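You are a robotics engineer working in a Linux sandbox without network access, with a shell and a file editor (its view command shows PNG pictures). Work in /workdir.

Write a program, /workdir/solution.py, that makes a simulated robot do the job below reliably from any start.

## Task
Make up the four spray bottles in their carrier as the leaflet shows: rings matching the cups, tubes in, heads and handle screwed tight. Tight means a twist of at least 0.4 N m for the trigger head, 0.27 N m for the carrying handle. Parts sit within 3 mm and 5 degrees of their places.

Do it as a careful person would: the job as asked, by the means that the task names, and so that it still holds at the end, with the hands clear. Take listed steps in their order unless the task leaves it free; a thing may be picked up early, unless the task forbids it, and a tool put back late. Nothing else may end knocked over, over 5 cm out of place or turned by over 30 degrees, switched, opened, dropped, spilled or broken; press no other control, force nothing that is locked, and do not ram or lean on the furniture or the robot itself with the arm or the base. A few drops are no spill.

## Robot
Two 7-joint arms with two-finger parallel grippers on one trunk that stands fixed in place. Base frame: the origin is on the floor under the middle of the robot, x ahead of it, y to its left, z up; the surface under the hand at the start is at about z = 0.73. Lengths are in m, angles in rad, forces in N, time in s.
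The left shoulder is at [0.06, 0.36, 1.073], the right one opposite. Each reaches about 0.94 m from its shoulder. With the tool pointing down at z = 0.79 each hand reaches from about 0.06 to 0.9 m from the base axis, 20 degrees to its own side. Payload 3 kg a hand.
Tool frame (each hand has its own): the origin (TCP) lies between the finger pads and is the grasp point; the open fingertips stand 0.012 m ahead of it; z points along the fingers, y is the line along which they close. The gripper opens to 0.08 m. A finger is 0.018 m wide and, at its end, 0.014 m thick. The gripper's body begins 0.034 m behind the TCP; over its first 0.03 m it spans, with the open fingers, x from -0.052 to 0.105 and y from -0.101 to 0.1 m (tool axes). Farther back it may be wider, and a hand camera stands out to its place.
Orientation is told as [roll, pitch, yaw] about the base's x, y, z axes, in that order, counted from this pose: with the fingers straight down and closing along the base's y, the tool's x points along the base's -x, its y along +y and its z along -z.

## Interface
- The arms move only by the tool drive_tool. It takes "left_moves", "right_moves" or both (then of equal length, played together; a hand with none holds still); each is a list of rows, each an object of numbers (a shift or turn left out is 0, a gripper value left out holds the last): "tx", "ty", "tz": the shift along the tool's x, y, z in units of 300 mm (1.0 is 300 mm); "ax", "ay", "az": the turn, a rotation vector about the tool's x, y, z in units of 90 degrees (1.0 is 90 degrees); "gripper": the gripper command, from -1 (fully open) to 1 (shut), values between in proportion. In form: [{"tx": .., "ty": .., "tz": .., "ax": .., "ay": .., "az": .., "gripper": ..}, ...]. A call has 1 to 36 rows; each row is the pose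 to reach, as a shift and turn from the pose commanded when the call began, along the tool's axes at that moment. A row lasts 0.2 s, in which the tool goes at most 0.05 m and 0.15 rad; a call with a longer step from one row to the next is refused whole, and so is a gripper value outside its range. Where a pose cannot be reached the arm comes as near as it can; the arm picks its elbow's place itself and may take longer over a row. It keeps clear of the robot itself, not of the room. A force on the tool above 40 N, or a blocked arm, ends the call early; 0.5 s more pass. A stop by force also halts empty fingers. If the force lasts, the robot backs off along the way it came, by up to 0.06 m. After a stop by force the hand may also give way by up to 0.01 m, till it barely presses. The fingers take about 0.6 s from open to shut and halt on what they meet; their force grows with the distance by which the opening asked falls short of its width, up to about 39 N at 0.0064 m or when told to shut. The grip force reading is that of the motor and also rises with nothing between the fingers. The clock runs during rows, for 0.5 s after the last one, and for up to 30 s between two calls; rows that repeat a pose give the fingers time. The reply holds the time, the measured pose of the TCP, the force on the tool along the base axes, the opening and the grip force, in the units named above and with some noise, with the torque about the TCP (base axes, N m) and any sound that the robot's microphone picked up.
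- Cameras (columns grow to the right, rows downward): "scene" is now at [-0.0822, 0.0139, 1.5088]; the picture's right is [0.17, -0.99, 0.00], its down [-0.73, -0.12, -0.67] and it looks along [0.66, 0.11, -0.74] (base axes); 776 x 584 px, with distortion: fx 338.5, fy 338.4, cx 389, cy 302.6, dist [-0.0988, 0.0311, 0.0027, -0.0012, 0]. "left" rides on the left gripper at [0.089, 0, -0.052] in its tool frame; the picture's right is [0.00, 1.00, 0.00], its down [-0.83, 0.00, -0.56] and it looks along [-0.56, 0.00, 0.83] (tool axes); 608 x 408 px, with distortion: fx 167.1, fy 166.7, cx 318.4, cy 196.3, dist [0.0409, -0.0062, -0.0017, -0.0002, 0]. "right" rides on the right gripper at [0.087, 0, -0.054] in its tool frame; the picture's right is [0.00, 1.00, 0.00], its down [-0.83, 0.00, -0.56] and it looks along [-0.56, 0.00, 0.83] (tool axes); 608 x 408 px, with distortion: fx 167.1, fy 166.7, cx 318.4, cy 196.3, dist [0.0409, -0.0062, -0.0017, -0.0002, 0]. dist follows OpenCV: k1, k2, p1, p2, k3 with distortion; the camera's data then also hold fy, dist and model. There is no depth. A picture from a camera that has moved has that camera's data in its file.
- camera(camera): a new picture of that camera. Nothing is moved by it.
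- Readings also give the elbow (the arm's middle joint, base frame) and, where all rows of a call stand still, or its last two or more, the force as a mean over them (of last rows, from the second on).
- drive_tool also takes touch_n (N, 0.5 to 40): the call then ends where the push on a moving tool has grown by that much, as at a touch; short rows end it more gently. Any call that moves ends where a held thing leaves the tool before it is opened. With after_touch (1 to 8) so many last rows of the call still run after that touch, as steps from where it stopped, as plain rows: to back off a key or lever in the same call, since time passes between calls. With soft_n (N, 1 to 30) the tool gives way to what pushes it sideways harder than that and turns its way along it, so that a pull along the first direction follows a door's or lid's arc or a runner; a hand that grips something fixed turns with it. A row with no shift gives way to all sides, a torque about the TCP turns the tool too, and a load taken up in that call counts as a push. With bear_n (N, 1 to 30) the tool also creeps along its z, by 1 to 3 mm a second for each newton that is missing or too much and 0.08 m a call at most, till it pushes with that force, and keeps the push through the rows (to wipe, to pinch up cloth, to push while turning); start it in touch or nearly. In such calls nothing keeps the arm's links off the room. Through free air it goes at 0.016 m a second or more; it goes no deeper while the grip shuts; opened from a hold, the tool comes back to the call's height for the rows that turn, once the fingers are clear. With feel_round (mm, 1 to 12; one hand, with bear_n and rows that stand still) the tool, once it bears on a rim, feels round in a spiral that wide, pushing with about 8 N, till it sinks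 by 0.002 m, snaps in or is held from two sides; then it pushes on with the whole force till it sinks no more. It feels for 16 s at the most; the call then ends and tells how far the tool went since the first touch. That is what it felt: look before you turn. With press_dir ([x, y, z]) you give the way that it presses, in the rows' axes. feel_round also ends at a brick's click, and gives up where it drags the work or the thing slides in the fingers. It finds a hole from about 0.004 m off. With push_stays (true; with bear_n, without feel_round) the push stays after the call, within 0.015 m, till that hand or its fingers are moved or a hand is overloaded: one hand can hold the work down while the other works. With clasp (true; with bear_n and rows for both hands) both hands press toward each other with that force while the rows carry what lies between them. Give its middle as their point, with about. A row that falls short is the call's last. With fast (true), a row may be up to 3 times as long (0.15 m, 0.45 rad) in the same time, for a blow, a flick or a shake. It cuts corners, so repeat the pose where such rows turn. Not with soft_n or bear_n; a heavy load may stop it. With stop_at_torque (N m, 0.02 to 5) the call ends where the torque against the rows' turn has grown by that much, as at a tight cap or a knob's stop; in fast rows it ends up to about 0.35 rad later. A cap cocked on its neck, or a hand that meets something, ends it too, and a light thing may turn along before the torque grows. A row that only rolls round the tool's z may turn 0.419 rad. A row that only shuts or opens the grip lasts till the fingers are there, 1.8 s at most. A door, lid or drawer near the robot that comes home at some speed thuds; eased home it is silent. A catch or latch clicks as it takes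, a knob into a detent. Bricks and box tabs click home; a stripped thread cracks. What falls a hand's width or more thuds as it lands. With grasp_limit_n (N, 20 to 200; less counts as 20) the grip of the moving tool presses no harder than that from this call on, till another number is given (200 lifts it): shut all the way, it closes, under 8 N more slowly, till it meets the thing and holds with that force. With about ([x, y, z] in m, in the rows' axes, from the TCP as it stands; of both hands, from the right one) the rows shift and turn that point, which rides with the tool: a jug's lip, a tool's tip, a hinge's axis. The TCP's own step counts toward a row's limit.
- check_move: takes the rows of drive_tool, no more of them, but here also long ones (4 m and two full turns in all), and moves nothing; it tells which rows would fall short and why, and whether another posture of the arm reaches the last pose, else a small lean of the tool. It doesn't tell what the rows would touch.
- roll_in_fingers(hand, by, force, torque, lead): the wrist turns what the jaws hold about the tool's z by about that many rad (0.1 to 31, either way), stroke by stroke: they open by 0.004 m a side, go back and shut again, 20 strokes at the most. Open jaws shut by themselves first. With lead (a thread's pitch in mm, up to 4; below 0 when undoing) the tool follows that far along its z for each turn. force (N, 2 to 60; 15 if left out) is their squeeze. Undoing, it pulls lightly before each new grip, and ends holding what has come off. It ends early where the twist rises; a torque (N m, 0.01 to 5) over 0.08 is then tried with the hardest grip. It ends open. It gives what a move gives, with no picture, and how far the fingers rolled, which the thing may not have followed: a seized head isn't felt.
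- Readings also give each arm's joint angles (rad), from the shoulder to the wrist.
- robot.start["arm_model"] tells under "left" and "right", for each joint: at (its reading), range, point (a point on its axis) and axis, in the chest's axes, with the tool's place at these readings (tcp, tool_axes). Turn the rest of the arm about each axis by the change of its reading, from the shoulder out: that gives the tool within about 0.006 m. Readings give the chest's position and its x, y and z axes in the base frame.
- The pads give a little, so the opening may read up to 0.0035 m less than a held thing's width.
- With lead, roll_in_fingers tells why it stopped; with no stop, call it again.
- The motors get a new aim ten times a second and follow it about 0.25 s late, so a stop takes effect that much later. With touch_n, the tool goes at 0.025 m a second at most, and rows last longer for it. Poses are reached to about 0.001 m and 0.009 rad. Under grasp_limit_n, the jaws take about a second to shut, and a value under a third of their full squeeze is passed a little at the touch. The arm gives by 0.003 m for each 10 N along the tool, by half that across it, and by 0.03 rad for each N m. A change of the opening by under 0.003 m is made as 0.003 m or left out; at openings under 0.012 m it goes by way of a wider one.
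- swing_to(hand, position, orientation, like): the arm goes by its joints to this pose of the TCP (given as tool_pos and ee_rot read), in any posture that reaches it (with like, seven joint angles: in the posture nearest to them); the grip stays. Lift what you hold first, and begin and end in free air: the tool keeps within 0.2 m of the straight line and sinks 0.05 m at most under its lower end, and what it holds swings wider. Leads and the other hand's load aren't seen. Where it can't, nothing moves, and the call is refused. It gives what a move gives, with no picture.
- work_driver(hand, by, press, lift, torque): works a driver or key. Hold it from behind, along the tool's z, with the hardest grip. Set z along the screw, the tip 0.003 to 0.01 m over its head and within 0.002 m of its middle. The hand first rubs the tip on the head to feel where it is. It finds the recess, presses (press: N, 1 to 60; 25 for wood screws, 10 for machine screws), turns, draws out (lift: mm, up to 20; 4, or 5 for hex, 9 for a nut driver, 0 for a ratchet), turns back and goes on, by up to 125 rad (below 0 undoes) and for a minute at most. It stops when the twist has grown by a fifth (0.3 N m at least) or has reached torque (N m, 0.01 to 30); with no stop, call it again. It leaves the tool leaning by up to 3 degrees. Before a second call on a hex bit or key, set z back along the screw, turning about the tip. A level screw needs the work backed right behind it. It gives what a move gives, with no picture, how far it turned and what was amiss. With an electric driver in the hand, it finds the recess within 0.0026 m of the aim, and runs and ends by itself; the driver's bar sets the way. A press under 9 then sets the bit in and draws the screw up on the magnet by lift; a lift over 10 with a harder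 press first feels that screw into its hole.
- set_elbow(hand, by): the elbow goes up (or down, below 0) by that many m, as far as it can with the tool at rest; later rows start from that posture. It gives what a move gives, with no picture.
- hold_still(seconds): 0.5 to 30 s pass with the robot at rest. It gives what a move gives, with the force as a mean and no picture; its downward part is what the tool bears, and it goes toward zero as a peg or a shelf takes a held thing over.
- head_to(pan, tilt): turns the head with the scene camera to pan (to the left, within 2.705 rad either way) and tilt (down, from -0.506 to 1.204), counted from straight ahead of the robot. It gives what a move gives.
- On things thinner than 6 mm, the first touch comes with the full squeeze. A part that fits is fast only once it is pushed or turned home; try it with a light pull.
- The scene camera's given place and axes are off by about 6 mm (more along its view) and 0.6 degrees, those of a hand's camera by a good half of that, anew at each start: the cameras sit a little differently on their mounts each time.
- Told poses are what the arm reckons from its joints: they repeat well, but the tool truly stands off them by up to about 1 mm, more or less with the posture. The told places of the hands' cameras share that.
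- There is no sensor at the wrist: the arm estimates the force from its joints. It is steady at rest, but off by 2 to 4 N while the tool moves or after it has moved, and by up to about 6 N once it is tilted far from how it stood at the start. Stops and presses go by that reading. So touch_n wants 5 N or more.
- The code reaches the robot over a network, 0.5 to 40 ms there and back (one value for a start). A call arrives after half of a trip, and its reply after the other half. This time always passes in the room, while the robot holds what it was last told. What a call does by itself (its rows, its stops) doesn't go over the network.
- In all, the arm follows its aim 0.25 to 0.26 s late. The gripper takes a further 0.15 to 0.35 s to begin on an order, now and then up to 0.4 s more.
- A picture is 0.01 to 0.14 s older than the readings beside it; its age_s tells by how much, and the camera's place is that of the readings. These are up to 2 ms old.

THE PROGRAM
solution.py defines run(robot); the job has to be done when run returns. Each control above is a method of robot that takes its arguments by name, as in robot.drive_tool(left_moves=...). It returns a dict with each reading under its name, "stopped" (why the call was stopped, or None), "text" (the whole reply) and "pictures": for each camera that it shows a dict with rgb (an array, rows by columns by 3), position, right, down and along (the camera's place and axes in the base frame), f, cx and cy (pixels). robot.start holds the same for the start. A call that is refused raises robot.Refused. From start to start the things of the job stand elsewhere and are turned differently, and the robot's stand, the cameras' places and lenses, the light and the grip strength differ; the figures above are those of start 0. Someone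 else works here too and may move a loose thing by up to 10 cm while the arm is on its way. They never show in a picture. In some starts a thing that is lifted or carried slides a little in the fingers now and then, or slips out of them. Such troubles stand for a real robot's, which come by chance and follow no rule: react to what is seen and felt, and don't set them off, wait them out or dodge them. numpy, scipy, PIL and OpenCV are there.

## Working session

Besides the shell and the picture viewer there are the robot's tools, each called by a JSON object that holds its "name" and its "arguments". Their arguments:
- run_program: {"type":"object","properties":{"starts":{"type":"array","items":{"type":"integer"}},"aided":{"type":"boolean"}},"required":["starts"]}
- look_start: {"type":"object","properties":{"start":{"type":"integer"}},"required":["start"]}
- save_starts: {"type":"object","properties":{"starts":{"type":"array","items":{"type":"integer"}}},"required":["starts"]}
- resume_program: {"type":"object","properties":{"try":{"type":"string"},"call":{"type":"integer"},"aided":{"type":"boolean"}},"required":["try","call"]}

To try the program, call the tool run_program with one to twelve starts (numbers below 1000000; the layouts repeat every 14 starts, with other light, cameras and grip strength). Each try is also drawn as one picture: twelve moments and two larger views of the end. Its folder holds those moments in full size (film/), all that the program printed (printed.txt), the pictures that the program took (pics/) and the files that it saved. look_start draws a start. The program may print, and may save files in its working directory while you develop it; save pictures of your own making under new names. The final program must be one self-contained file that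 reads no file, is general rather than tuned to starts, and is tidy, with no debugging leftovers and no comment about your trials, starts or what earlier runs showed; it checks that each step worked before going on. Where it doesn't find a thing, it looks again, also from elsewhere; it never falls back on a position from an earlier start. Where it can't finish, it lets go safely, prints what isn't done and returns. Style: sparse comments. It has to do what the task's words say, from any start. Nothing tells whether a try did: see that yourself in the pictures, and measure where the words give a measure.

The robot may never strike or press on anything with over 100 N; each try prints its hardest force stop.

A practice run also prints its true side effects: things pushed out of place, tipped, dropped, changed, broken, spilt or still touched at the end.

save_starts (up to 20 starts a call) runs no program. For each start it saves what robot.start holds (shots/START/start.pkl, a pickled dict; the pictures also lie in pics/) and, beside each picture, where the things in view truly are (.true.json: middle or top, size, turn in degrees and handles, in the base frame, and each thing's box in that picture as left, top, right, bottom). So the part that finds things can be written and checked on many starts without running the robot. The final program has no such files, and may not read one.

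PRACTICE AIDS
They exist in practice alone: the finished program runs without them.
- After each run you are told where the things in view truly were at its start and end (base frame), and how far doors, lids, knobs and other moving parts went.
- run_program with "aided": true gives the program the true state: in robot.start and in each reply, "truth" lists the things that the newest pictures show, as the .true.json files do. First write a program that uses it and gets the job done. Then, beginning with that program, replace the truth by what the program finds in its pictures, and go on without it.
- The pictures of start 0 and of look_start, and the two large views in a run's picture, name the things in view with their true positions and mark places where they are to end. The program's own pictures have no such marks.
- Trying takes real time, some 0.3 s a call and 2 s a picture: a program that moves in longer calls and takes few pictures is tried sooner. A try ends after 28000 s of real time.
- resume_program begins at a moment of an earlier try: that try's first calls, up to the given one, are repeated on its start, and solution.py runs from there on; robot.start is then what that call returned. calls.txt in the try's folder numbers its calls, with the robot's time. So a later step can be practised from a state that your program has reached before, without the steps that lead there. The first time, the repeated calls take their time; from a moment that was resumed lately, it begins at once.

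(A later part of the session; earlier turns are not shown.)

```bash
cd /workdir/dev; cat p7_rig.py
```

```text
class Trouble(Exception):
    """Something went otherwise than planned."""


def eye_at(eye, yaw, pitch=0):
    R = rot(Z * yaw * DEG) @ rot(Y * pitch * DEG) @ DOWN
    return Pose(eye - R @ LENS.p, R)


def creep(start, goal, step):
    n = int(norm(goal.p - start.p) / step) + 1
    return [start.toward(goal, (i + 1) / n) for i in range(n)]


def arc(pose, axis, start, end, step=.13, pitch=0.0):
    """Poses turned about the upright through axis, following a thread of that pitch."""
    return [pose.turned(Z * a, axis).shifted(Z * pitch * (a - start) / (2 * np.pi))
            for a in np.linspace(start, end, int(abs(end - start) / step) + 2)[1:]]


SET = [(HANDLE, 1), (TUBE, 4), (HEAD, 4)] + [(ring, 1) for ring in RINGS.values()] + [(BOTTLE, 4)]
OUTLOOKS = {'left': [(-.15, .22), (.05, .28), (0, .5)], 'right': [(-.15, -.03), (-.15, -.3), (.02, -.28)]}


class Rig:
    """Both hands and the cameras, with what is known of the place."""

    def __init__(self, robot):
        self.link = Link(robot)
        self.hands = [Hand(self.link, side) for side in SIDES]
        self.world, self.mount, self.cast, self.first, self.wary = None, np.zeros(6), np.ones(3), None, True

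    def other(self, hand):
        return self.hands[hand is self.hands[0]]

    def room(self, hand, work=(), but=()):
        other = self.other(hand)
        return Room(self.world, work, but, arm_things(other, other.pose, other.joints, other.gap))

    def check(self, hand, stopped=None):
        """Raises Trouble if the held part is gone or the move was stopped."""
        if hand.load and (hand.gap < hand.taken.grip.width - .004 or 'left the tool' in hand.link.reading['text']):
            log('SLIP', hand.load.kind.name, hand.pose.p, hand.gap, stopped)
            name, hand.load = hand.load.kind.name, None
            raise Trouble(f'the {name} slipped out of the fingers')
        if stopped:
            raise Trouble(f'the {hand.side} hand was stopped: {stopped}')

    def line(self, hand, goal, within=.0015, pace=.5, **options):
        self.check(hand, hand.line(goal, within, pace, **options))

    def follow(self, hand, steps, gap):
        """Drives along a route, slowly where it is narrow or bends."""
        path, _, rooms = zip(*steps)
        ways = unit(np.diff([pose.p for pose in path], axis=0))
        bends = np.r_[1, np.sum(ways[1:] * ways[:-1], 1), 1] < .7
        pace = np.clip(np.array(rooms) / .03, .3, .75 if hand.load else 1) * np.where(bends, .6, 1)
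        self.check(hand, hand.drive(eased(path, np.minimum(pace[1:], pace[:-1])), gap))

    def travel(self, hand, goal, seed, gap=None, alone=True, drift=.25):
        """Takes the hand to a pose, in a posture within drift of one near seed, clear of all that is known."""
        if alone:
            self.park(self.other(hand))
        room, q = self.room(hand), hand.chain.solve([goal], seed)[0][0]
        body = pieces(hand.gap, hand.load.kind, hand.hold) if hand.load else pieces(max(hand.gap, gap or 0))
        floor = BOARD_Z + .19 if not hand.load and norm(flat(goal.p - hand.pose.p)) > .04 else 0
        for number, steps in enumerate(routes(hand, room, body, (hand.pose, hand.joints), (goal, q), floor)):
            stops = steps and swings(hand, room, body, steps, drift)
            log('route', number, steps and len(steps), stops)
            if stops is not None and hand.reaches([step[0] for step in steps[1:]]):
                for first, last in zip([0] + stops, stops + [len(steps) - 1]):
                    if last > first:
                        self.follow(hand, steps[first:last + 1], gap)
                    if stops and stops[0] == last:
                        self.check(hand, hand.swing(steps[stops.pop(0)][1]))
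                log('arrived', hand.joints, q)
                return hand.off(goal) > .004 and self.line(hand, goal)
        hand.shunned.append(goal)
        raise Trouble(f'the {hand.side} hand finds no way')

    def park(self, hand):
        if hand.off(hand.rest) > .02:
            self.travel(hand, hand.rest, hand.rest_joints, alone=False, drift=.7)

    def look(self, hand):
        return self.world.prepare(hand.look())

    def scene(self):
        return View(self.link.picture('scene'), self.mount, cast=self.cast)

    def look_at(self, hand, point, height, back=.12, yaw=0):
        """A view down on the point, or None if the hand can't get there."""
        options = [(turn, pitch, nearer) for turn in (0, 30, -30, 60, -60) for pitch in (10, -5, -20) for nearer in (0, .08, .16)]
        poses = [eye_at(point + Z * height - heading((yaw + turn) * DEG) * (back + nearer), yaw + turn, pitch) for turn, pitch, nearer in options]
        costs = [(abs(turn) + abs(pitch - 10)) * DEG / 2 + 4 * nearer for turn, pitch, nearer in options]
        for _, i, q in cheapest(hand, Room(self.world), poses, costs, lambda i: [(poses[i], pieces(WIDEST + .02))], count=2):
            try:
                self.travel(hand, poses[i], q, WIDEST, drift=.7)
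                return self.look(hand)
            except Trouble:
                pass

    def find_bearings(self):
        """Finds the carrier and the leaflet, and how the cameras sit on their mounts."""
        for hand in self.hands:
            hand.line(Pose(level(hand.pose.p, max(1.15, hand.pose.p[2])), DOWN), .01, gap=WIDEST)
            hand.line(hand.rest, .01)
            hand.swing(hand.rest_joints)
        for pan, down in ((0, .85), (.25, .8), (-.25, .8), (0, 1.0)):
            self.link.call('head_to', pan=pan, tilt=down)
            scene = self.scene()
            self.world = find_carrier(scene)
            if self.world:
                break
        else:
            raise Trouble('the carrier is not to be seen')
        world, stations, views = self.world, [], []
        self.cast = world.cast(scene)
        scene.balance(self.cast)
        for hand in self.hands:
            middle, shots = world.station.p, []
            above = hand.nearer(Pose(level(middle - .05 * X, 1.1), DOWN))
            self.line(hand, above, .01, 1)
            for eye, yaw in (((-.03, -.08, .26), 70), ((-.03, .08, .26), -70), ((-.08, 0, .25), 0)):
                self.line(hand, hand.nearer(eye_at(middle + eye, yaw)), .01, 1)
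                shots.insert(0, hand.look())
            hand.cast = world.cast(shots[0])
            for view in shots:
                view.balance(hand.cast)
            hand.mount, world.station, agreement = calibrate_hand(world, shots, hand.pose, hand.gap)
            log('calibrated', hand.side, hand.mount, world.station.p, agreement)
            if agreement < .4:
                raise Trouble('the cups are not where they seemed to be')
            stations, views = stations + [world.station], views + shots
            self.line(hand, above, .01, 1)
            self.line(hand, hand.rest, .01, 1)
        world.station = stations[0].toward(stations[1], .5)
        world.station.p[2] = BOARD_Z
        self.mount = calibrate_scene(world, scene)
        world.leaflet = find_leaflet(world, [scene] + views)
        world.parts = [Part(kind, world.station * Pose(place), 'home') for kind, place in HOMES]

    def look_round(self, height, yaw):
        views = []
        for hand in self.hands:
            views += [self.look_at(hand, self.world.station([x, y, 0]), height, yaw=yaw) for x, y in OUTLOOKS[hand.side]]
            self.park(hand)
        return [self.world.prepare(self.scene())] + [view for view in views if view]

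    def stands_at(self, kind, pose, state, views):
        """The part of that kind that is seen standing there, or None."""
        turns = all_round(UPRIGHT, 1 if kind.round else 4 if kind is HANDLE else 12, np.pi if kind is HANDLE else 2 * np.pi)
        found, agreement = max((verify(self.world, Part(kind, pose * Pose(R=R), state), views, .003) for R in turns), key=lambda found: found[1])
        log('stands', kind.name, state, found.p - pose.p, agreement)
        if agreement > (.46 if state == 'fitted' and kind not in (BOTTLE, TUBE) else .36) and norm(found.p - pose.p) < .007:
            return Part(kind, found, state)

    def compared(self, views):
        """Those views that have their like in the first survey, told what is new since."""
        earlier, then = self.first
        moved = [part.thing for some, others in ((then, self.world.parts), (self.world.parts, then)) for part in some
                 if not any(part.kind is other.kind and part.kind.distance(part.pose, other.pose) < .004 for other in others)]
        pairs = [(view, before) for view in views for before in earlier if norm(view.pose(.1 * Z) - before.pose(.1 * Z)) < .01]
        for view, before in pairs:
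            view.compare(before, moved)
        return [view for view, _ in pairs]

    def find_loose(self, views, state):
        world, search = self.world, None
        for kind, count in SET:
            while world.count(kind) < count:
                search = search or Search(world, views)
                part, score, agreement = search.best(kind, state)
                log('found', kind.name, state, part.middle, part.pose.z, score, agreement)
                if score < .42 or agreement < (.42 if state == 'loose' else .5):
                    break
                world.parts.append(part)
                search.cover(*part.thing)

    def keep_fitted(self, views):
        """Forgets all parts but the fitted ones, and of these the top ones that are neither seen nor screwed on."""
        fitted, kept = [part for part in self.world.parts if part.state == 'fitted'], []
        while fitted:
            part = fitted.pop()
            self.world.parts = fitted + kept
            covered = any(norm(flat(other.pose.p - part.pose.p)) < .012 for other in kept)
            seen = not covered and self.stands_at(part.kind, part.pose, 'fitted', views)
            if seen and not part.kind.round:
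                part.pose = seen.pose
            if seen or covered or part.done:
                kept.insert(0, part)
        self.world.parts = kept

    def survey(self, open_seats=list):
        """Finds the parts anew; open_seats() lists (kind, pose) where one may have come to sit."""
        world, views = self.world, []
        for height, yaw in ((.36, 0), (.34, 35), (.34, -35)):
            views += self.look_round(height, yaw)
            self.keep_fitted(views)
            places = [(kind, world.station * Pose(place), 'home') for kind, place in HOMES] + [(kind, pose, 'fitted') for kind, pose in open_seats()]
            for kind, pose, state in places:
                if world.count(kind) < dict(SET)[kind] and not world.fitted(kind, pose.p):
                    world.parts += filter(None, [self.stands_at(kind, pose, state, views)])
            self.find_loose(views, 'loose')
            if self.first:
                self.find_loose(self.compared(views), 'stray')
            if all(world.count(kind) == count for kind, count in SET):
                break
        self.first = self.first or (views[:7], [copy(part) for part in world.parts])

    def confirm(self, hand, part):
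        """Looks at a part from where the hand is and corrects its pose; at a first try, also sees that its neighbours are still there."""
        world, view = self.world, self.look(hand)
        pose, agreement = verify(world, part, [view], .004, .03, (10, 7, 5, 3, 2, 1.5))
        log('confirm', part.kind.name, pose(part.kind.middle), pose(part.kind.middle) - part.middle, rotvec(pose.R @ part.pose.R.T) / DEG, agreement)
        if agreement < .34 or part.state == 'fitted' and norm(pose.p - part.pose.p) > .007:
            if not part.done:
                world.parts.remove(part)
            raise Trouble(f'the {part.kind.name} is not where it should be')
        on_stud = part.kind is HANDLE and part.state == 'fitted'
        part.pose = Pose(level(world.station.p, pose.p[2]), align(pose.z, Z) @ pose.R) if on_stud else pose
        for other in world.parts if self.wary else ():
            if other.state == 'loose' and other is not part and is_gone(world, other, view):
                raise Trouble(f'a {other.kind.name} has been moved')
        return view

    def close_on(self, pick, look=True, alone=True):
        """Brings the fingers round a part and shuts them."""
        hand, part, grip = pick.hand, pick.part, pick.grip

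        def give_up(why):
            hand.shunned.append(pick.tool)
            raise Trouble(why)

        self.travel(hand, backed(pick.tool, grip.stand_off), pick.q, grip.opening, alone=alone)
        if look:
            before = pick.tool
            self.confirm(hand, part)
            if norm(pick.tool.p - before.p) > .005:
                self.line(hand, backed(pick.tool, grip.stand_off))
                self.confirm(hand, part)
            least = room_along(hand, Room(self.world, [part.thing]), approach(pick.tool, grip, 0), pick.q)
            log('room', least, hand.joints, pick.q)
            if least < -.002 * self.world.care:
                give_up(f'the {part.kind.name} lies otherwise than it seemed')
        if abs(hand.gap - grip.opening) > .003:
            hand.grip(grip.opening)
        self.line(hand, backed(pick.tool, min(.03, grip.stand_off)), .001)
        hand.taken = pick
        stopped = hand.line(pick.tool, .001, .12, touch_n=8)
        log('at grip', part.kind.name, hand.pose.p - pick.tool.p, stopped)
        if stopped and hand.off(pick.tool) > .003:
            give_up(f'the fingers met something on their way to the {part.kind.name}')
        gap = hand.grip(0)
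        log('gap', gap, grip.width)
        if abs(gap - grip.width) > .003:
            give_up(f'the fingers did not close on the {part.kind.name} as expected')

    def pick_up(self, pick):
        hand, part = pick.hand, pick.part
        self.close_on(pick)
        self.world.parts.remove(part)
        hand.load, hand.hold = part, pick.grip.pose.inv()
        self.line(hand, hand.pose.shifted(Z * lift_of(part)), .005, .3)

    def release(self, hand, by=None):
        """Opens the fingers, and backs them out the way they came."""
        grip, hand.taken, hand.load = hand.taken.grip, None, None
        hand.grip(grip.opening)
        self.line(hand, backed(hand.pose, by or grip.stand_off), .005, .3)

    def hover(self, hand, seat):
        """Carries the held part to where the camera sees both it and the seat; gives the tool's pose for the seat."""
        for care in (self.world.care, .4):
            self.world.care = care
            plan = plan_place(hand, hand.load.kind, hand.hold, hand.taken.grip.opening, seat, self.room(hand, seat.work))
            if plan:
                self.travel(hand, backed(plan[1].shifted(Z * seat.hover), LOOK_BACK), plan[2])
                return plan[1]
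        hand.shunned.append(hand.taken.tool)
        raise Trouble(f'the {hand.load.kind.name} can not be put in place as it is held')

    def sight(self, hand, seat, tool):
        """Sees how the part lies in the fingers and where the seat is; gives the tool's pose that brings them together."""
        view, kind, shift = self.look(hand), hand.load.kind, 0 * X
        hold, agreement = refine_hold(view, hand.pose, kind, hand.hold)
        log('hold', kind.name, (hold.p - hand.hold.p), rotvec(hold.R @ hand.hold.R.T) / DEG, agreement)
        if agreement > .35:
            hand.hold = hold
        if seat.marks:
            others = [part.thing for part in self.world.parts if part.kind is not BOTTLE and all(part.pose is not pose for pose, _ in seat.marks)]
            shift, agreement = refine_marks(view, seat.marks, others + [(hand.pose * hand.hold, kind.solids)])
            log('marks', shift, agreement)
        R = tool.R @ hand.hold.R
        return Pose(seat.pose.p + flat(shift) * (agreement > .3), align(R[:, 2], seat.pose.z) @ R) * hand.hold.inv()

    def line_up(self, hand, seat):
        """Brings the held part over the seat by sight; gives the tool's pose for the seat."""
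        for _ in range(3):
            planned = self.hover(hand, seat)
            tool = self.sight(hand, seat, planned)
            if norm(tool.p - planned.p) < .006 and norm(rotvec(tool.R @ planned.R.T)) < 4 * DEG:
                break
        self.line(hand, tool.shifted(Z * seat.hover), .005, .3)
        return tool

    def lower(self, hand, depth):
        """Lowers the held part till it touches, and lets go."""
        hand.drive(creep(hand.pose, hand.pose.shifted(-Z * depth), .003), touch_n=6)
        hand.load.pose, hand.load.state = hand.pose * hand.hold, 'loose'
        self.world.parts.append(hand.load)
        self.release(hand)

    def lay_down(self, hand, seat):
        part = hand.load
        self.line_up(hand, seat)
        self.lower(hand, seat.hover + .004)
        part.pose = seat.pose

    def insert(self, hand, seat, tool):
        """Lowers the held part into the seat by touch; tells whether it went all the way."""
        start = tool.shifted(Z * (seat.entry + .004))
        self.line(hand, start, .0006, .3)
        entered, nearly = tool.shifted(Z * (seat.entry - .004)), tool.shifted(Z * min(.004, seat.entry - .004))
        rows = creep(start, entered, .002) + creep(entered, nearly, .005) + creep(nearly, tool.shifted(-Z * (seat.slack + .004)), .0015)
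        touched = hand.drive(rows, touch_n=7)
        left = hand.pose.p[2] - tool.p[2]
        log('insert', left, hand.pose.p - tool.p, hand.read('ft_force'), touched)
        self.check(hand)
        if touched and -seat.slack < left < .0045:
            return True
        self.line(hand, Pose(level(hand.pose.p, start.p[2]), hand.pose.R), .005, .3)
        if not touched and hand.load.kind is not HANDLE:
            raise Trouble(f'the {hand.load.kind.name} meets nothing at its place')
        return False

    def put(self, hand, seat):
        """Sets the held part on the seat, looking again and feeling round where it doesn't go in; keeps hold of it."""
        for reach, count in ((0, 0), (.0016, 6), (.003, 9)):
            tool = self.line_up(hand, seat)
            for offset in [0 * X, *circle(reach, 0, count)]:
                if self.insert(hand, seat, tool.shifted(offset)):
                    part, pose, hand.load = hand.load, hand.pose * hand.hold, None
                    part.pose, part.state = Pose(level(pose.p, seat.pose.p[2]), align(pose.z, Z) @ pose.R), 'fitted'
                    self.world.parts.append(part)
                    return part
            self.line(hand, tool.shifted(Z * seat.hover), .005, .3)
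        hand.shunned += [hand.taken.tool, tool]
        raise Trouble(f'the {hand.load.kind.name} does not go into its place')

    def push(self, hand, poses, q):
        """Sets the shut fingertips down and draws them along, as far as they go easily."""
        self.travel(hand, backed(poses[0], .05), q, 0.0)
        hand.shunned.append(poses[0])
        if not hand.line(poses[0], .001, .12, touch_n=6) or hand.off(poses[0]) < .003:
            hand.drive(eased(poses, .12), touch_n=10)
        self.line(hand, backed(hand.pose, .05), .005, .3)

    def clear_hands(self):
        """Lays down or lets go of whatever the hands have, a held part where it came from if it can."""
        for hand in self.hands:
            if hand.load:
                try:
                    self.lay_down(hand, Seat(hand.load.pose, lift_of(hand.load) - .012, [(self.world.station, RACK)], False))
                except Trouble:
                    if hand.load:
                        self.lower(hand, hand.pose.p[2] - BOARD_Z)
            if hand.taken:
                self.release(hand)
```

```bash
cd /workdir/dev; cat p8_job.py; cat lg.sh; cat dv.py; cat sim.py
```

```text
HEAD_PITCH, HANDLE_PITCH = .003, .00125
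HEAD_TWIST, HANDLE_TWIST = .8, .62


class Job(Rig):
    """The leaflet's steps."""

    def layers(self, i):
        return BOTTLE, RINGS[self.world.colours[i]], TUBE, HEAD

    def part(self, kind, i):
        """The part of that kind that is fitted at cup i, or None."""
        return self.world.fitted(kind, self.world.station(0 * X if kind is HANDLE else CUP_PLACES[i]))

    def seat(self, kind, i):
        world = self.world
        if kind is BOTTLE:
            pose, entry, marks = world.cups()[i][0], CUP_HEIGHT, world.cups()
        elif kind is HANDLE:
            pose, entry, marks = world.station * Pose(Z * .035), .012, world.cups()
        else:
            bottle, ring, tube_ = (self.part(below, i) for below in self.layers(i)[:3])
            height, entry = {TUBE: (.012, .139), HEAD: (.144, .023)}.get(kind, (.1205, .031))
            middle = tube_.pose(.14 * Z) if tube_ else bottle.pose.p
            pose = Pose(level(middle, bottle.pose.p[2] + height), world.station.R)
            marks = [ring.thing if ring else (bottle.pose, plain(BOTTLE)[1:])] + ([(tube_.pose, plain(TUBE)[2:])] if tube_ else [])
        return Seat(pose, entry, world.under(Part(kind, pose)), marks=marks, slack=.0025 if kind is HANDLE else .006)

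    def open_seats(self):
        """Where a part could sit next, as (kind, pose)."""
        kinds = [next((kind for kind in self.layers(i) if not self.part(kind, i)), HANDLE) for i in range(4)]
        return [(kind, self.seat(kind, i).pose) for i, kind in enumerate(kinds)]

    def due(self):
        """The steps that remain, in the leaflet's order, each as its name, its method, the kind of part and the cup."""
        steps, after = [], {HEAD: (self.run_down, self.tighten, self.aim_nozzle), HANDLE: (self.screw_handle,)}
        order = [(BOTTLE, i) for i in (1, 0, 3, 2)] + [(self.layers(i)[n], i) for n in (1, 2, 3) for i in range(4)] + [(HANDLE, 0)]
        for kind, i in order:
            part, where = self.part(kind, i), '' if kind is HANDLE else f' at the {self.world.colours[i]} cup'
            methods = [self.fit] * (not part) + [step for step in after.get(kind, ()) if not part or step.__name__ not in part.done]
            steps += [(f'{step.__name__.replace("_", " ")}: {kind.name}{where}', step, kind, i) for step in methods]
        return steps

    def work(self):
        """Takes the steps in turn; after any trouble it frees the hands and looks over the desk anew."""
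        failures, unsure = {}, False
        while self.due():
            name, step, kind, i = self.due()[0]
            self.wary, self.world.care = name not in failures, 1.0
            try:
                if unsure:
                    self.clear_hands()
                    self.survey(self.open_seats)
                    unsure = False
                    continue
                self.take(step, kind, i)
                for hand in self.hands:
                    hand.shunned.clear()
            except (Trouble, self.link.robot.Refused) as trouble:
                print(f'{name}: {trouble}')
                failures[name], unsure = failures.get(name, 0) + 1, True
                if failures[name] > 7:
                    return

    def take(self, step, kind, i):
        if step == self.fit:
            return self.fit(kind, i)
        part = self.part(kind, i)
        step(part)
        part.done.add(step.__name__)

    def shift(self, parts, seat):
        """Lays one of the parts where it can be taken to the seat from; tells whether there was a way."""
        plan = next(filter(None, (plan_shift(self.world, self.hands, part, seat) for part in parts)), None)
        if plan:
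            log('shift', plan[0].part.kind.name, plan[1].pose.p)
            self.pick_up(plan[0])
            self.lay_down(plan[0].hand, plan[1])
        return bool(plan)

    def choose_pick(self, parts, seat):
        """A pick that takes one of the parts to the seat, a stray one first; if need be, it or the handle is moved first."""
        groups = [[part] for part in parts if part.state == 'stray'] + [parts]
        for group, care in product(groups, (1.0, .4)):
            self.world.care = care
            pick = plan_transfer(self.world, self.hands, group, seat)
            pick = pick or self.shift(group, seat) and plan_transfer(self.world, self.hands, group, seat)
            if pick:
                return pick
        for part in parts:
            plan = part.kind is not BOTTLE and part.middle[2] < BOARD_Z + .04 and plan_push(self.world, self.hands, part)
            if plan:
                log('push', part.kind.name, plan[0].side, plan[1][0].p, plan[1][0].z, plan[1][-1].p)
                self.push(*plan)
                raise Trouble('it had to be pushed clear first')
        standing = [part for part in self.world.parts if part.kind is HANDLE and part.state == 'home' and part not in parts
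                    and any(norm(flat(part.middle - other.middle)) < .35 for other in parts)]
        if self.shift(standing, self.seat(HANDLE, 0)):
            return self.choose_pick(parts, seat)
        raise Trouble('no hand can take one')

    def fit(self, kind, i):
        parts, seat = [part for part in self.world.parts if part.kind is kind and part.state != 'fitted'], self.seat(kind, i)
        if not parts:
            raise Trouble('none is to be seen')
        pick = self.choose_pick(parts, seat)
        log('pick', kind.name, pick.hand.side, pick.part.middle, pick.grip.lean, pick.grip.width, pick.cost, self.world.care)
        self.pick_up(pick)
        part = self.put(pick.hand, seat)
        self.release(pick.hand)
        view = self.confirm(pick.hand, part)
        if kind is TUBE:
            ring = self.part(self.layers(i)[1], i)
            ring.pose = verify(self.world, ring, [view], .002, .03)[0]

    def grip_to_turn(self, part, grips, worth):
        """Grips a standing part in the way whose sweep is worth most; gives the hand and its least and greatest turn."""
        part.pose = Pose(part.pose.p, align(part.pose.z, Z) @ part.pose.R)
        options = [(pick, min(steps) * SWEEP, max(steps) * SWEEP) for hand in self.hands
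                   for pick, steps in plan_turns(self.world, hand, part, grips)]
        if not options:
            raise Trouble(f'no hand can turn the {part.kind.name}')
        pick, low, high = max(options, key=lambda o: worth(o[1], o[2]) - .5 * o[0].cost)
        log('turn grip', pick.hand.side, pick.grip.lean, low / DEG, high / DEG)
        self.close_on(pick)
        return pick.hand, low, high

    def note_turn(self, hand, part):
        """Notes where the hand has turned a part to."""
        pose = hand.pose * hand.taken.grip.pose.inv()
        part.pose = Pose(level(part.pose.p, pose.p[2]), align(pose.z, Z) @ pose.R)

    def run_down(self, head):
        """Screws a head down: pressed, the bottle stands still; eased, it turns back with the head."""
        hand, low, high = self.grip_to_turn(head, FLATS, lambda low, high: min(high - low, 4))
        start, axis, at, turned, sunk, sinking = hand.pose, head.pose.p, 0, 0, 0, True
        resumed = 'started' in head.done
        head.done.add('started')
        while turned < 830 * DEG or (sinking and sunk < .005 and turned < 1700 * DEG):
            eased_, pressed = start.shifted(Z * (.001 - sunk)), start.shifted(-Z * (.005 + sunk))
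            rows = arc(eased_, axis, at, at) * 2 + arc(eased_, axis, at, high) + arc(eased_, axis, high, high)
            rows += arc(pressed, axis, high, high) * 2 + arc(pressed, axis, high, low, pitch=HEAD_PITCH)
            self.check(hand, hand.drive(rows, loaded=True))
            gain = start.p[2] - hand.pose.p[2] - sunk
            at, turned, sunk, sinking = low, turned + high - low, sunk + max(0, gain), gain > HEAD_PITCH * (high - low) / (6 * np.pi)
            log('stroke', turned / DEG, sunk, hand.read('ft_force'), hand.read('torque'), hand.gap)
        hand.drive([start.turned(Z * at, axis).shifted(-Z * sunk)] * 2, loaded=True)
        self.note_turn(hand, head)
        head.pose.p[2] = self.world.fitted(BOTTLE, head.pose.p).pose.p[2] + .138
        self.release(hand)
        if sunk < .003 and not resumed:
            raise Trouble('the head does not screw down')

    def turn_head(self, head, yaw):
        """Turns a head to that bearing; its bottle goes along."""
        for _ in range(8):
            turn = wrap(yaw - bearing(head.pose.R[:, 0]))
            if abs(turn) < 3 * DEG:
                return
            ways = lambda low, high: [(abs(way - np.clip(way, low, high)), np.clip(way, low, high)) for way in (turn, turn - np.sign(turn) * 2 * np.pi)]
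            hand, low, high = self.grip_to_turn(head, FLATS, lambda low, high: -4 * min(ways(low, high))[0])
            turn = wrap(yaw - bearing(head.pose.R[:, 0]))
            rows = arc(hand.pose.shifted(Z * .001), head.pose.p, 0, min(ways(low, high))[1])
            self.check(hand, hand.drive(rows[:1] + rows + [rows[-1]] + [rows[-1].shifted(-Z * .001)]))
            self.note_turn(hand, head)
            self.release(hand)
        raise Trouble('the head can not be turned that far')

    def tighten(self, head):
        """One hand holds the bottle while the other twists the head."""
        holder, twister = next(plan_tightening(self.world, self.hands, self.world.fitted(BOTTLE, head.pose.p), head), (None, None))
        if not holder:
            raise Trouble('the hands can not both get at the bottle')
        log('tighten', holder.hand.side, holder.grip.lean, bearing(-holder.tool.z) / DEG, bearing(twister.part.pose.R[:, 0]) / DEG, twister.grip.lean)
        self.turn_head(head, bearing(twister.part.pose.R[:, 0]))
        twister.part, hand = head, twister.hand
        self.close_on(holder, look=False)
        self.close_on(twister, alone=False)
        start = hand.pose
        for _ in range(8):
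            if self.twist_head(hand, start, head.pose.p):
                self.note_turn(hand, head)
                self.release(hand)
                self.park(hand)
                return self.release(holder.hand)
            holder.hand.grip(holder.grip.opening)
            self.check(hand, hand.drive(eased([hand.aim, start], .5), loaded=True))
            holder.hand.grip(0)
        head.done.discard('run_down')
        raise Trouble('the head does not come tight')

    def twist_head(self, hand, start, axis):
        """One short stroke, by small steps once the twist rises; tells whether both hands then feel the head tight."""
        zero, twists = self.link.twists(), []
        hand.drive(arc(start, axis, 0, -TWIST, 2 * DEG), loaded=True, stop_at_torque=.6)
        at = min(rotvec(hand.aim.R @ start.R.T)[2], -DEG)
        while True:
            felt = {side: twist - zero[side] for side, twist in self.link.twists().items()}
            twists.append((felt[hand.side] - felt[self.other(hand).side]) / 2)
            log('twist', at / DEG, twists[-1], felt)
            tight = sum(twists[-2:]) > 2 * HEAD_TWIST or twists[-1] > 1.3 * HEAD_TWIST
            if tight or at < -TWIST + DEG and (twists[-1] < HEAD_TWIST or at < -TWIST - 4 * DEG):
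                return tight
            self.check(hand, hand.drive(arc(start, axis, at, at - 3 * DEG, 2 * DEG), loaded=True))
            at -= 3 * DEG

    def aim_nozzle(self, head):
        """Points the nozzle sideways away from the carrier, as far as the hands can."""
        station = self.world.station
        for _ in range(3):
            try:
                return self.turn_head(head, bearing(station.R[:, 1] * station.inv()(head.pose.p)[1]))
            except Trouble as trouble:
                print('aiming a nozzle:', trouble)
                self.clear_hands()

    def screw_handle(self, handle):
        """Turns the handle, half a turn or so a grip; the carrier's nest holds against it."""
        for _ in range(20):
            hand, low, _ = self.grip_to_turn(handle, BAR_GRIPS, lambda low, high: -low)
            handle.done.add('started')
            tight = self.turn_till_tight(hand, handle.pose.p, low)
            self.note_turn(hand, handle)
            self.release(hand)
            if tight:
                return
        raise Trouble('the handle does not come tight')

    def turn_till_tight(self, hand, axis, end):
        """Turns clockwise, at most to the angle end; where the twist seems to rise, goes on by small steps and reads it at rest."""
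        start, zero, at, twists = hand.pose.shifted(-Z * .002), self.link.twists()[hand.side], 0, []
        hand.drive([start] * 2)
        while at > end + DEG:
            slowly = twists and (len(twists) < 3 or np.mean(twists[-3:]) > .22)
            to, before = max(end, at - 2 * DEG) if slowly else end, hand.aim
            rows = arc(start.shifted(Z * HANDLE_PITCH * at / (2 * np.pi)), axis, at, to, .06, HANDLE_PITCH)
            stopped = hand.drive(rows, loaded=True, **({} if slowly else {'stop_at_torque': .4}))
            self.check(hand, stopped and 'torque' not in stopped and stopped)
            at -= (.2 - rotvec(hand.aim.R @ before.R.T)[2]) % (2 * np.pi) - .2
            twists = (twists if slowly else []) + [self.link.twists()[hand.side] - zero]
            log('handle', at / DEG, hand.pose.p, hand.read('ft_force'), zero, twists[-1], hand.gap, stopped and 'stop')
            if sum(twists[-2:]) > 2 * HANDLE_TWIST:
                return True
        return False


def run(robot):
    job, left = Job(robot), ['everything']
    try:
        job.find_bearings()
        job.survey()
        job.work()
        left = [step[0] for step in job.due()]
    except (Trouble, robot.Refused) as trouble:
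        print('stopping:', trouble)
    try:
        job.clear_hands()
        for hand in job.hands:
            job.park(hand)
    except (Trouble, robot.Refused) as trouble:
        print('the hands are not clear:', trouble)
    print('not done: ' + '; '.join(left) if left else 'done')
#!/bin/bash
# lg.sh run_start [from-pattern] [lines] [width]
grep -v "\] home\|\] stands\|\] found\|\] track\|\] arrived\|\] elbow\|\] at grip.*None" /workdir/runs/$1/log.txt | sed -n "/${2:-.}/,\$p" | head -${3:-40} | sed 's/stopped in row \([0-9]*\) ([a-z]* hand): the force on the tool changed.*/touch \1/; s/  */ /g; s/\(room [-0-9.]*\).*/\1/; s/\([ []-\?\)0\./\1./g; s/^.[0-9]* //' | cut -c1-${4:-150}
import os
os.environ['OMP_NUM_THREADS']='1'; os.environ['OPENBLAS_NUM_THREADS']='1'
import glob,pickle,json,time,sys
for f in sorted(glob.glob('/workdir/dev/p[0-9]*_*.py')): exec(compile(open(f).read(),f,'exec'))
np.set_printoptions(precision=4,suppress=True,linewidth=200)
CAR={0:(.65,.05),1:(.65,.05),2:(.6,.05),6:(.6,.05),3:(.75,-.05),4:(.65,0),5:(.7,0),7:(.55,.05),8:(.5,0),9:(.6,-.1),12:(.6,-.1),10:(.65,-.05),11:(.65,-.05),13:(.75,0)}
def load(run):
    f=open(glob.glob(f'/workdir/runs/{run}*')[0]+'/shots.pkl','rb'); out=[]
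    while True:
        try: x=pickle.load(f)
        except EOFError: return out
        out+=x if isinstance(x,list) else [x]
def overlay(v,uv,sc=4,pad=12,flip=False,size=None,text=None):
    if not isinstance(uv,list): uv=[uv]
    a=np.vstack(uv)
    b=[max(0,int(a[:,0].min())-pad),max(0,int(a[:,1].min())-pad),min(int(v.size[0]),int(a[:,0].max())+pad),min(int(v.size[1]),int(a[:,1].max())+pad)] if len(a) else [0,0,608,408]
    if b[2]-b[0]<5 or b[3]-b[1]<5: b=[0,0,608,408]
    if size: sc=size/max(b[2]-b[0],b[3]-b[1])
    im=cv2.resize(np.clip(v.rgb[b[1]:b[3],b[0]:b[2],::-1]*1.25,0,255).astype(np.uint8),None,fx=sc,fy=sc,interpolation=cv2.INTER_CUBIC)
    cols=[(0,255,255),(255,0,255),(255,255,0),(0,0,255)]
    for i,u in enumerate(uv):
        for q in np.clip((u-b[:2]+0.5)*sc-0.5,-999,9999): cv2.circle(im,(int(round(q[0]*16)),int(round(q[1]*16))),14,cols[i%4],-1,cv2.LINE_AA,4)
    im=im[::-1,::-1].copy() if flip else im
    if text: cv2.putText(im,text,(3,14),0,0.45,(0,255,255),1,cv2.LINE_AA)
    return im
def tile(ims,cols,name='/workdir/dev/a.png'):
    H=max(i.shape[0] for i in ims); W=max(i.shape[1] for i in ims)
    ims=[cv2.copyMakeBorder(i,0,H-i.shape[0],0,W-i.shape[1],0) for i in ims]
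    while len(ims)%cols: ims.append(ims[0]*0)
    cv2.imwrite(name,np.vstack([np.hstack(ims[i:i+cols]) for i in range(0,len(ims),cols)]))
def fit_shape(x,sigma,sights,reaches,verbose=True):
    """like fit, but solids may depend on x: residual by nearest outline point"""
    x=np.array(x,float); sigma=np.array(sigma,float); mean=x.copy()
    for reach in reaches:
        marks=[]
        for view,pose,solids,others in sights(x):
            P,uv,n,col=contour(view,pose,solids,others); off,ok=find_edges(view,uv,n,col,reach)
            P=P[ok]
            # bind each point to the closest hull edge of its solid, or to a bore circle
            binds=[]
            best=np.full(len(P),1e9); B=np.zeros((len(P),4))
            for k,s in enumerate(solids):
                a=s.verts[s.edges[:,2]]; d=s.verts[s.edges[:,3]]-a
                t=np.clip(np.einsum('pej,ej->pe',P[:,None]-a,d)/np.sum(d*d,1),0,1); dist=np.linalg.norm(a+t[...,None]*d-P[:,None],axis=2); j=dist.argmin(1) if len(P) else np.zeros(0,int); r=np.arange(len(P)); m=dist[r,j]<best
                best[m]=dist[r,j][m]; B[m]=np.c_[np.full(len(P),k),s.edges[j,2],s.edges[j,3],t[r,j]][m]
                if s.bore:
                    for w in (1,2):
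                        dd=np.hypot(np.hypot(P[:,0],P[:,1])-s.bore[0],P[:,2]-s.bore[w]); m=dd<best; best[m]=dd[m]; B[m]=np.c_[np.full(len(P),k),np.full(len(P),-w),np.zeros(len(P)),np.arctan2(P[:,1],P[:,0])][m]
            marks.append((B,n[ok],(uv+off[:,None]*n)[ok]))
        def misses(y,split=False):
            out=[]
            for (view,pose,solids,_),(B,n,e) in zip(sights(y),marks):
                P=np.zeros((len(B),3))
                for k,s in enumerate(solids):
                    m=(B[:,0]==k)&(B[:,1]>=0); b=B[m]; P[m]=s.verts[b[:,1].astype(int)]*(1-b[:,3:])+s.verts[b[:,2].astype(int)]*b[:,3:]
                    for w in (1,2):
                        m=(B[:,0]==k)&(B[:,1]==-w)
                        if m.any(): P[m]=np.c_[s.bore[0]*np.cos(B[m,3]),s.bore[0]*np.sin(B[m,3]),np.full(m.sum(),s.bore[w])]
                out.append(np.sum((view.project(pose(P))-e)*n,1))
            return out if split else np.concatenate(out)
        r=misses(x); J=np.stack([(misses(x+1e-3*sigma*e)-r)/1e-3 for e in np.eye(len(x))],1); step=np.zeros(len(x))
        for scale in np.geomspace(reach,max(.4,reach/4),5):
            w=1/(1+((r+J@step)/scale)**2)/(4*max(.4,reach/4)**2); H=J.T@(J*w[:,None])+np.eye(len(x)); step=-np.linalg.solve(H,J.T@(w*r)+(x-mean)/sigma)
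        x=x+step*sigma; r=misses(x)
        if verbose: print(reach,len(r),'med',round(np.median(abs(r)),3),'in',round(np.mean(abs(r)<.8),2))
    sights(x)
    return x,sigma*np.sqrt(np.diag(np.linalg.inv(H))),misses(x,True),marks
def log(*a): pass
KINDS={k.name:k for k,_ in SET}
def world_of(s):
    w=World(Pose(*s['station']),s['colours'])
    w.leaflet=[(Pose(*p),m) for p,m in zip(s['leaflet'],(LEAFLET,LEAFLET_FOOT))]
    w.parts=[Part(KINDS[k],Pose(*p),st) for k,p,st in s['parts']]
    return w
def view_of(p,w=None,s=None):
    s=s or p['state']; w=w or world_of(s)
    if p['cam']=='scene': return w.prepare(View(p,s['scene'][0],cast=s['scene'][1]))
    h=s['hands'][p['cam']=='right']
    shade=[block((-.03,.024),(-.11,.11),(-.13,-.032))]+fingers(round(p['gap'],3),.001)
    return w.prepare(View(p,h[0],[(Pose(*p['pose']),shade)],h[1]))
def held(p):
    h=p['state']['hands'][p['cam']=='right']; return KINDS[h[2]],Pose(*h[3])
"""kinematic stand-in: runs the real Job with perception stubbed"""
from dv import *
import builtins
W=pickle.load(open('/workdir/dev/worlds.pkl','rb'))
VERB=[0]; CUR=[None]
def log(*a):
    if VERB[0]: builtins.print('   [t%.0f]'%CUR[0].link.robot.t,*[round(float(x),4) if isinstance(x,(float,np.floating)) else x for x in a],flush=True)
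import dv; dv.log=log; dv.verify=lambda w,part,*a:(part.pose,1)
NOTES=[]
def note(*a):
    s='t%.0f '%CUR[0].link.robot.t+' '.join(str(x) for x in a); NOTES.append(s)
    if VERB[0]: builtins.print('!!',s,flush=True)
dv.print=note
class Fake:
    class Refused(Exception): pass
    def __init__(s,n):
        s.start=pickle.load(open(f'/workdir/shots/{n%14}/start.pkl','rb')); st=s.start
        s.ch={k:Chain(st['arm_model'][k],Pose(st['chest position'],np.transpose(st['chest axes']))) for k in SIDES}
        s.q={k:np.array(st[k+'_joint angles'],float) for k in SIDES}; s.gap=dict.fromkeys(SIDES,.08); s.t=0; s.tw=0; s.worst=(1,)
        s.start=dict(st,**s.reading())
    def fk(s,k):
        p,R,_,_=s.ch[k].forward(s.q[k][None]); return Pose(p[0],R[0])
    def reading(s,stopped=None,text=''):
        r=dict(t=s.t,stopped=stopped,text=text)
        for k in SIDES:
            P=s.fk(k); both=all(g<.06 for g in s.gap.values())
            r.update({k+'_tool_pos':P.p,k+'_ee_rot':Rotation.from_matrix(P.R@DOWN.T).as_euler('xyz'),k+'_joint angles':s.q[k].copy(),k+'_finger_gap':s.gap[k],k+'_ft_force':np.zeros(3),
                      k+'_torque':vec(0,0,(1 if s.gap[k]<.03 else -1)*1.2*(both and s.tw<-.7))})
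        return r
    def poses(s,k,rows):
        P=s.fk(k); return [P*Pose(vec(r['tx'],r['ty'],r['tz'])*.3,rot(vec(r['ax'],r['ay'],r['az'])*np.pi/2)) for r in rows]
    def drive_tool(s,left_moves=None,right_moves=None,touch_n=None,**o):
        k='left' if left_moves else 'right'; rows=left_moves or right_moves; job=CUR[0]; hand=job.hands[k=='right']
        ps=s.poses(k,rows); prev=s.fk(k)
        if len(rows)>36: raise s.Refused('rows')
        for a,b in zip([prev]+ps,ps):
            w=rotvec(a.R.T@b.R); roll=norm(w[:2])<1e-3 and norm(a.p-b.p)<1e-4
            if norm(a.p-b.p)>.0505 or norm(w)>(.42 if roll else .152): raise s.Refused('step %.3f %.3f'%(norm(a.p-b.p),norm(w)))
            s.t+=max(.2,norm(a.p-b.p)/.025 if touch_n else 0)
            if all(g<.06 for g in s.gap.values()) and job.hands[0].taken and job.hands[1].taken: s.tw+=rotvec(b.R@a.R.T)[2]
        qs=s.ch[k].track(ps,s.q[k]); s.q[k]=qs[-1]; s.t+=.7
        if job.world and job.audit:
            room=Room(job.world); care,job.world.care=job.world.care,0
            c=min(room.clearance(p,(),s.ch[k],q) for p,q in list(zip(ps,qs))[::2]); job.world.care=care
            s.worst=min(s.worst,(round(c,4),k,job.tag))
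        if 'gripper' in rows[-1]:
            g=(1-rows[-1]['gripper'])/2*.08; s.t+=.7*(len(rows)==1)
            s.gap[k]=max(g,hand.taken.grip.width) if hand.taken else g
        short=norm(s.fk(k).p-ps[-1].p)>.004
        if short: note('SHORT',k,ps[-1].p,qs[-1].round(2))
        return s.reading(None,'out of reach' if short else '')
    def check_move(s,left_moves=None,right_moves=None):
        k='left' if left_moves else 'right'; ps=s.poses(k,left_moves or right_moves); s.t+=.1
        qs=s.ch[k].track(ps,s.q[k]); p=s.ch[k].forward(qs)[0]
        return dict(text='short' if max(norm(a-b.p) for a,b in zip(p,ps))>.004 else 'fine')
    def swing_to(s,hand,like,position,orientation):
        P=Pose(position,Rotation.from_euler('xyz',orientation).as_matrix()@DOWN); q=s.ch[hand].track([P]*3,np.array(like))[-1]
        s.q[hand]=q; s.t+=1.4; return s.reading()
    def hold_still(s,seconds): s.t+=seconds; return s.reading()
    def head_to(s,**k): s.t+=1; return s.reading()
def drop(world,part,at,rng,lying=True,reach=.06):
    room=Room(world,but=[part]); kind=part.kind
    for i in range(400):
        rests=[r for r in kind.rests if (r.z[2]<.7)==lying] or kind.rests
        p=at+rng.normal(0,reach*(.3+i/200),3); p[2]=0; pose=rests[rng.integers(len(rests))].shifted(p); sk=pose(kind.skin)
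        g=world.ground(sk,.002)
        if np.ptp(g)>0 or not within(world.station.inv()(sk),DESK,-.004).all(): continue
        pose=pose.shifted(Z*g[0])
        if room.tree.query(pose(kind.skin))[0].min()>.006 and min(s.distance(P.inv()(pose(kind.skin[::7]))).min() for P,ss in world.things([part]) for s in ss)>.002: return pose
def layout(n):
    st,lf,ps=W[n%14 if n%14 in W else 8]; rng=np.random.default_rng(n)
    w=World(Pose(*st),['blue','green','red','yellow'])
    w.leaflet=[(Pose(*lf[0]),LEAFLET),(Pose(*lf[1]),LEAFLET_FOOT)]
    w.parts=[Part(KINDS[k],Pose(p,R),s) for k,p,R,s in ps]
    if n%14 not in W or n>=14:
        m=rng.choice(list(W)); S=Pose(*W[m][0]); own=w.station if n%14 in W else w.station.shifted([.05,.05,0])
        w.leaflet=[((own*w.station.inv())*p,x) for p,x in w.leaflet]; w.station=own
        w.parts=[Part(KINDS[k],own*S.inv()*Pose(p,R),s) for k,p,R,s in W[m][2]]
        w.leaflet=[(own*S.inv()*Pose(*p),x) for p,x in zip(W[m][1],(LEAFLET,LEAFLET_FOOT))]
        for p in w.parts:
            if p.state=='loose' and n>=14: p.pose=drop(w,p,p.middle,rng,not p.upright,.04) or p.pose
    return w
class Sim(Job):
    audit=True; tag=''; slips=0; LAST=999
    def __init__(s,n,slips=0):
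        CUR[0]=s; NOTES.clear(); super().__init__(Fake(n)); s.n=n; s.rng=np.random.default_rng(n+1000); s.slips=slips; s.lost=[]; s.total=0; s.times=[]
    def find_bearings(s):
        for hand in s.hands:
            hand.line(Pose(level(hand.pose.p, max(1.15, hand.pose.p[2])), DOWN), .01, gap=WIDEST); hand.line(hand.rest, .01); hand.swing(hand.rest_joints)
        s.world=layout(s.n); s.world.prepare=lambda v:v; s.tag='bearings'
        for hand in s.hands:
            middle=s.world.station.p; above = hand.nearer(Pose(level(middle - .05 * X, 1.1), DOWN)); s.line(hand, above, .01, 1)
            for eye, yaw in (((-.03, -.08, .26), 70), ((-.03, .08, .26), -70), ((-.08, 0, .25), 0)):
                s.line(hand, hand.nearer(eye_at(middle + eye, yaw)), .01, 1)
            s.line(hand, above, .01, 1); s.line(hand, hand.rest, .01, 1)
    def look(s,hand): return 1
    def scene(s): return 1
    def survey(s,seats=list):
        keep=list(s.world.parts)
        if not s.first: s.world.parts=[p for p in keep if p.state=='home']
        v=s.look_round(.36,0); s.first=1
        if len(v)<7: note('views',len(v))
        s.world.parts=keep+s.lost; s.lost=[]
    def confirm(s,hand,part): pass
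    def pick_up(s,pick):
        super().pick_up(pick); hand=pick.hand
        if s.rng.random()<s.slips:
            part=hand.load; part.pose=drop(s.world,part,part.middle,s.rng); part.state='loose'; s.lost.append(part); s.link.robot.gap[hand.side]=0; hand.taken,t=None,hand.taken; hand.grip(0); hand.taken=t
            note('drop',part.kind.name,s.world.station.inv()(part.middle).round(2),part.pose.z.round(1)); s.check(hand)
    def push(s,hand,poses,q):
        super().push(hand,poses,q); part=min([p for p in s.world.parts if p.state in ('loose','stray')],key=lambda p:np.linalg.norm(p.pose(p.kind.skin)-poses[0].p,axis=1).min()); part.pose=poses[-1]*poses[0].inv()*part.pose
    def sight(s,hand,seat,tool): return tool
    def insert(s,hand,seat,tool):
        s.line(hand,tool.shifted(Z*(seat.entry+.004)),.0006,.3); hand.drive(creep(hand.pose,tool,.004),touch_n=7); return True
    def turn_till_tight(s,hand,axis,end):
        end=max(end,-1425*DEG-s.total); hand.drive(arc(hand.pose,axis,0,end,.06)); s.total+=end; return s.total<-1424*DEG
    def take(s,step,kind,i):
        s.tag=f'{step.__name__} {kind.name} {i}'; log('===',s.tag); t=s.link.robot.t; s.link.robot.tw=0
        if len(s.times)>=s.LAST: raise Enough
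        try: super().take(step,kind,i)
        finally: s.times.append((s.tag,s.link.robot.t-t))
class Enough(BaseException): pass
def go(n,slips=0,last=999):
    t=time.time(); job=Sim(n,slips); job.LAST=last; dv.Job=lambda robot: job
    try: run(job.link.robot)
    except Enough: pass
    by={}
    for tag,d in job.times: k=tag.split()[0]; by[k]=by.get(k,0)+round(d)
    builtins.print(f'L{n} t{job.link.robot.t:.0f} cpu{time.time()-t:.0f} worst{job.link.robot.worst}',by); 
    for x in NOTES: x.endswith(' done') or builtins.print('     ',x[:170])
    sys.stdout.flush(); return job
if __name__=='__main__':
    import warnings; warnings.simplefilter('ignore')
    VERB[0]=int(os.environ.get('V',0))
    for n in sys.argv[1].split(','): go(int(n),float(os.environ.get('SLIP',0)),int(os.environ.get('LAST',999)))
```

```bash
cd /workdir/dev; ls; ls ../runs | tail -14; for s in 43 46 48 52 53 54; do echo == $s; grep -c . ../runs/027_start$s/log.txt; grep '!!' ../runs/027_start$s/log.txt | cut -c1-160; done; du -sh ../runs; df -h /workdir | tail -1
```

```text
a.png
b.png
base.py
blame.py
cal.pkl
dv.py
e1.py
e2.py
e3.py
ed.py
fix1.npy
fix2.npy
head.npy
heads1.pkl
holds.pkl
lg.sh
m1.png
mk.sh
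mont.py
p1_geom.py
p2_view.py
p3_models.py
p4_arm.py
p5_world.py
p6_plan.py
p7_rig.py
p8_job.py
rec.py
s2.txt
s3.txt
show.py
sim.py
t1.py
t10.py
t11.py
t12.py
t2.py
t3.py
t4.py
t5.py
t6.py
t7.py
t8.py
t9.py
things.txt
u1.py
u2.py
u3.py
u4.py
u5.py
v1.py
v2.py
v3.py
v4.py
vis.py
w0.py
w1.py
w2.py
w3.py
w4.py
w5.py
worlds.pkl
x0.py
x1.py
x2.py
x3.py
xdrop.py
xforce.py
y1.py
y10.py
y11.py
y12.py
y13.py
y14.py
y15.py
y16.py
y17.py
y18.py
y19.py
y2.py
y20.py
y21.py
y22.py
y23.py
y24.py
y25.py
y26.py
y27.py
y28.py
y29.py
y3.py
y4.py
y5.py
y6.py
y7.py
y8.py
y9.py
z1.py
z2.py
z3.py
z4.py
z5.py
z6.py
z7.py
z8.py
z9.py
025_start33
025_start35
025_start37
025_start41
026_start0
026_start4
026_start5
026_start9
027_start43
027_start46
027_start48
027_start52
027_start53
027_start54
== 43
799
[149 p37 t235] !! fit: bottle at the red cup: none is to be seen
[297 p67 t450] !! fit: dip tube at the blue cup: the dip tube slipped out of the fingers
[324 p74 t474] !! fit: dip tube at the blue cup: no hand can take one
[393 p95 t603] !! fit: dip tube at the blue cup: no hand can take one
[419 p103 t676] !! fit: dip tube at the blue cup: the dip tube is not where it should be
[448 p111 t721] !! fit: dip tube at the blue cup: the fingers did not close on the dip tube as expected
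[473 p118 t743] !! SKIPPED fit dip tube 0
[506 p122 t809] !! fit: dip tube at the red cup: the dip tube slipped out of the fingers
[536 p130 t866] !! fit: dip tube at the red cup: the dip tube lies otherwise than it seemed
[612 p145 t1004] !! fit: dip tube at the yellow cup: the dip tube is not where it should be
== 46
1050
[211 p39 t310] !! fit: dip tube at the blue cup: the dip tube slipped out of the fingers
[243 p46 t369] !! fit: dip tube at the blue cup: it had to be pushed clear first
[268 p53 t391] !! fit: dip tube at the blue cup: no hand can take one
[291 p60 t439] !! fit: dip tube at the blue cup: no hand can take one
[314 p67 t487] !! fit: dip tube at the blue cup: no hand can take one
[337 p74 t535] !! SKIPPED fit dip tube 0
[370 p78 t594] !! fit: dip tube at the red cup: the dip tube slipped out of the fingers
[578 p102 t980] !! fit: trigger head at the green cup: the trigger head slipped out of the fingers
[781 p132 t1382] !! fit: trigger head at the red cup: the fingers met something on their way to the trigger head
[1145 p161 t2130] !! fit: handle: the handle slipped out of the fingers
[1310 p179 t2513] !! done
== 48
1031
[56 p15 t86] !! fit: bottle at the green cup: the bottle slipped out of the fingers
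[244 p47 t366] !! fit: dip tube at the blue cup: the dip tube slipped out of the fingers
[277 p54 t434] !! fit: dip tube at the blue cup: it had to be pushed clear first
[367 p70 t601] !! fit: dip tube at the red cup: the dip tube slipped out of the fingers
[398 p78 t661] !! fit: dip tube at the red cup: the dip tube lies otherwise than it seemed
[425 p86 t716] !! fit: dip tube at the red cup: the dip tube lies otherwise than it seemed
[500 p101 t850] !! fit: dip tube at the yellow cup: the dip tube is not where it should be
[663 p116 t1141] !! fit: trigger head at the green cup: the trigger head slipped out of the fingers
[1061 p150 t1962] !! fit: handle: the handle slipped out of the fingers
[1227 p168 t2296] !! done
== 52
946
[215 p39 t320] !! fit: dip tube at the blue cup: the dip tube slipped out of the fingers
[245 p47 t374] !! fit: dip tube at the blue cup: the dip tube lies otherwise than it seemed
[273 p55 t428] !! fit: dip tube at the blue cup: the dip tube lies otherwise than it seemed
[324 p66 t524] !! fit: dip tube at the blue cup: the fingers did not close on the dip tube as expected
[403 p80 t651] !! fit: dip tube at the red cup: the dip tube slipped out of the fingers
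[590 p103 t996] !! fit: trigger head at the green cup: the trigger head slipped out of the fingers
[1003 p139 t1859] !! fit: handle: the handle slipped out of the fingers
[1168 p157 t2227] !! done
== 53
912
[211 p39 t322] !! fit: dip tube at the blue cup: the dip tube slipped out of the fingers
[238 p46 t344] !! fit: dip tube at the blue cup: no hand can take one
[264 p54 t423] !! fit: dip tube at the blue cup: the dip tube lies otherwise than it seemed
[314 p64 t516] !! fit: dip tube at the blue cup: the fingers did not close on the dip tube as expected
[394 p78 t641] !! fit: dip tube at the red cup: the dip tube slipped out of the fingers
[587 p100 t996] !! fit: trigger head at the green cup: the trigger head slipped out of the fingers
[940 p129 t1760] !! fit: handle: the handle slipped out of the fingers
[1139 p147 t2167] !! done
== 54
996
[217 p40 t331] !! fit: dip tube at the blue cup: the dip tube slipped out of the fingers
[252 p49 t383] !! fit: dip tube at the blue cup: the fingers did not close on the dip tube as expected
[277 p56 t404] !! fit: dip tube at the blue cup: no hand can take one
[300 p63 t451] !! fit: dip tube at the blue cup: no hand can take one
[326 p71 t523] !! fit: dip tube at the blue cup: the dip tube is not where it should be
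[351 p78 t544] !! SKIPPED fit dip tube 0
[383 p82 t609] !! fit: dip tube at the red cup: the dip tube slipped out of the fingers
[556 p103 t940] !! fit: trigger head at the green cup: the trigger head slipped out of the fingers
[967 p140 t1823] !! fit: handle: the handle slipped out of the fingers
[997 p148 t1889] !! fit: handle: the fingers met something on their way to the handle
[1190 p167 t2316] !! done
4.3G	../runs
/dev/vda        252G  5.9G   76G   8% /
```

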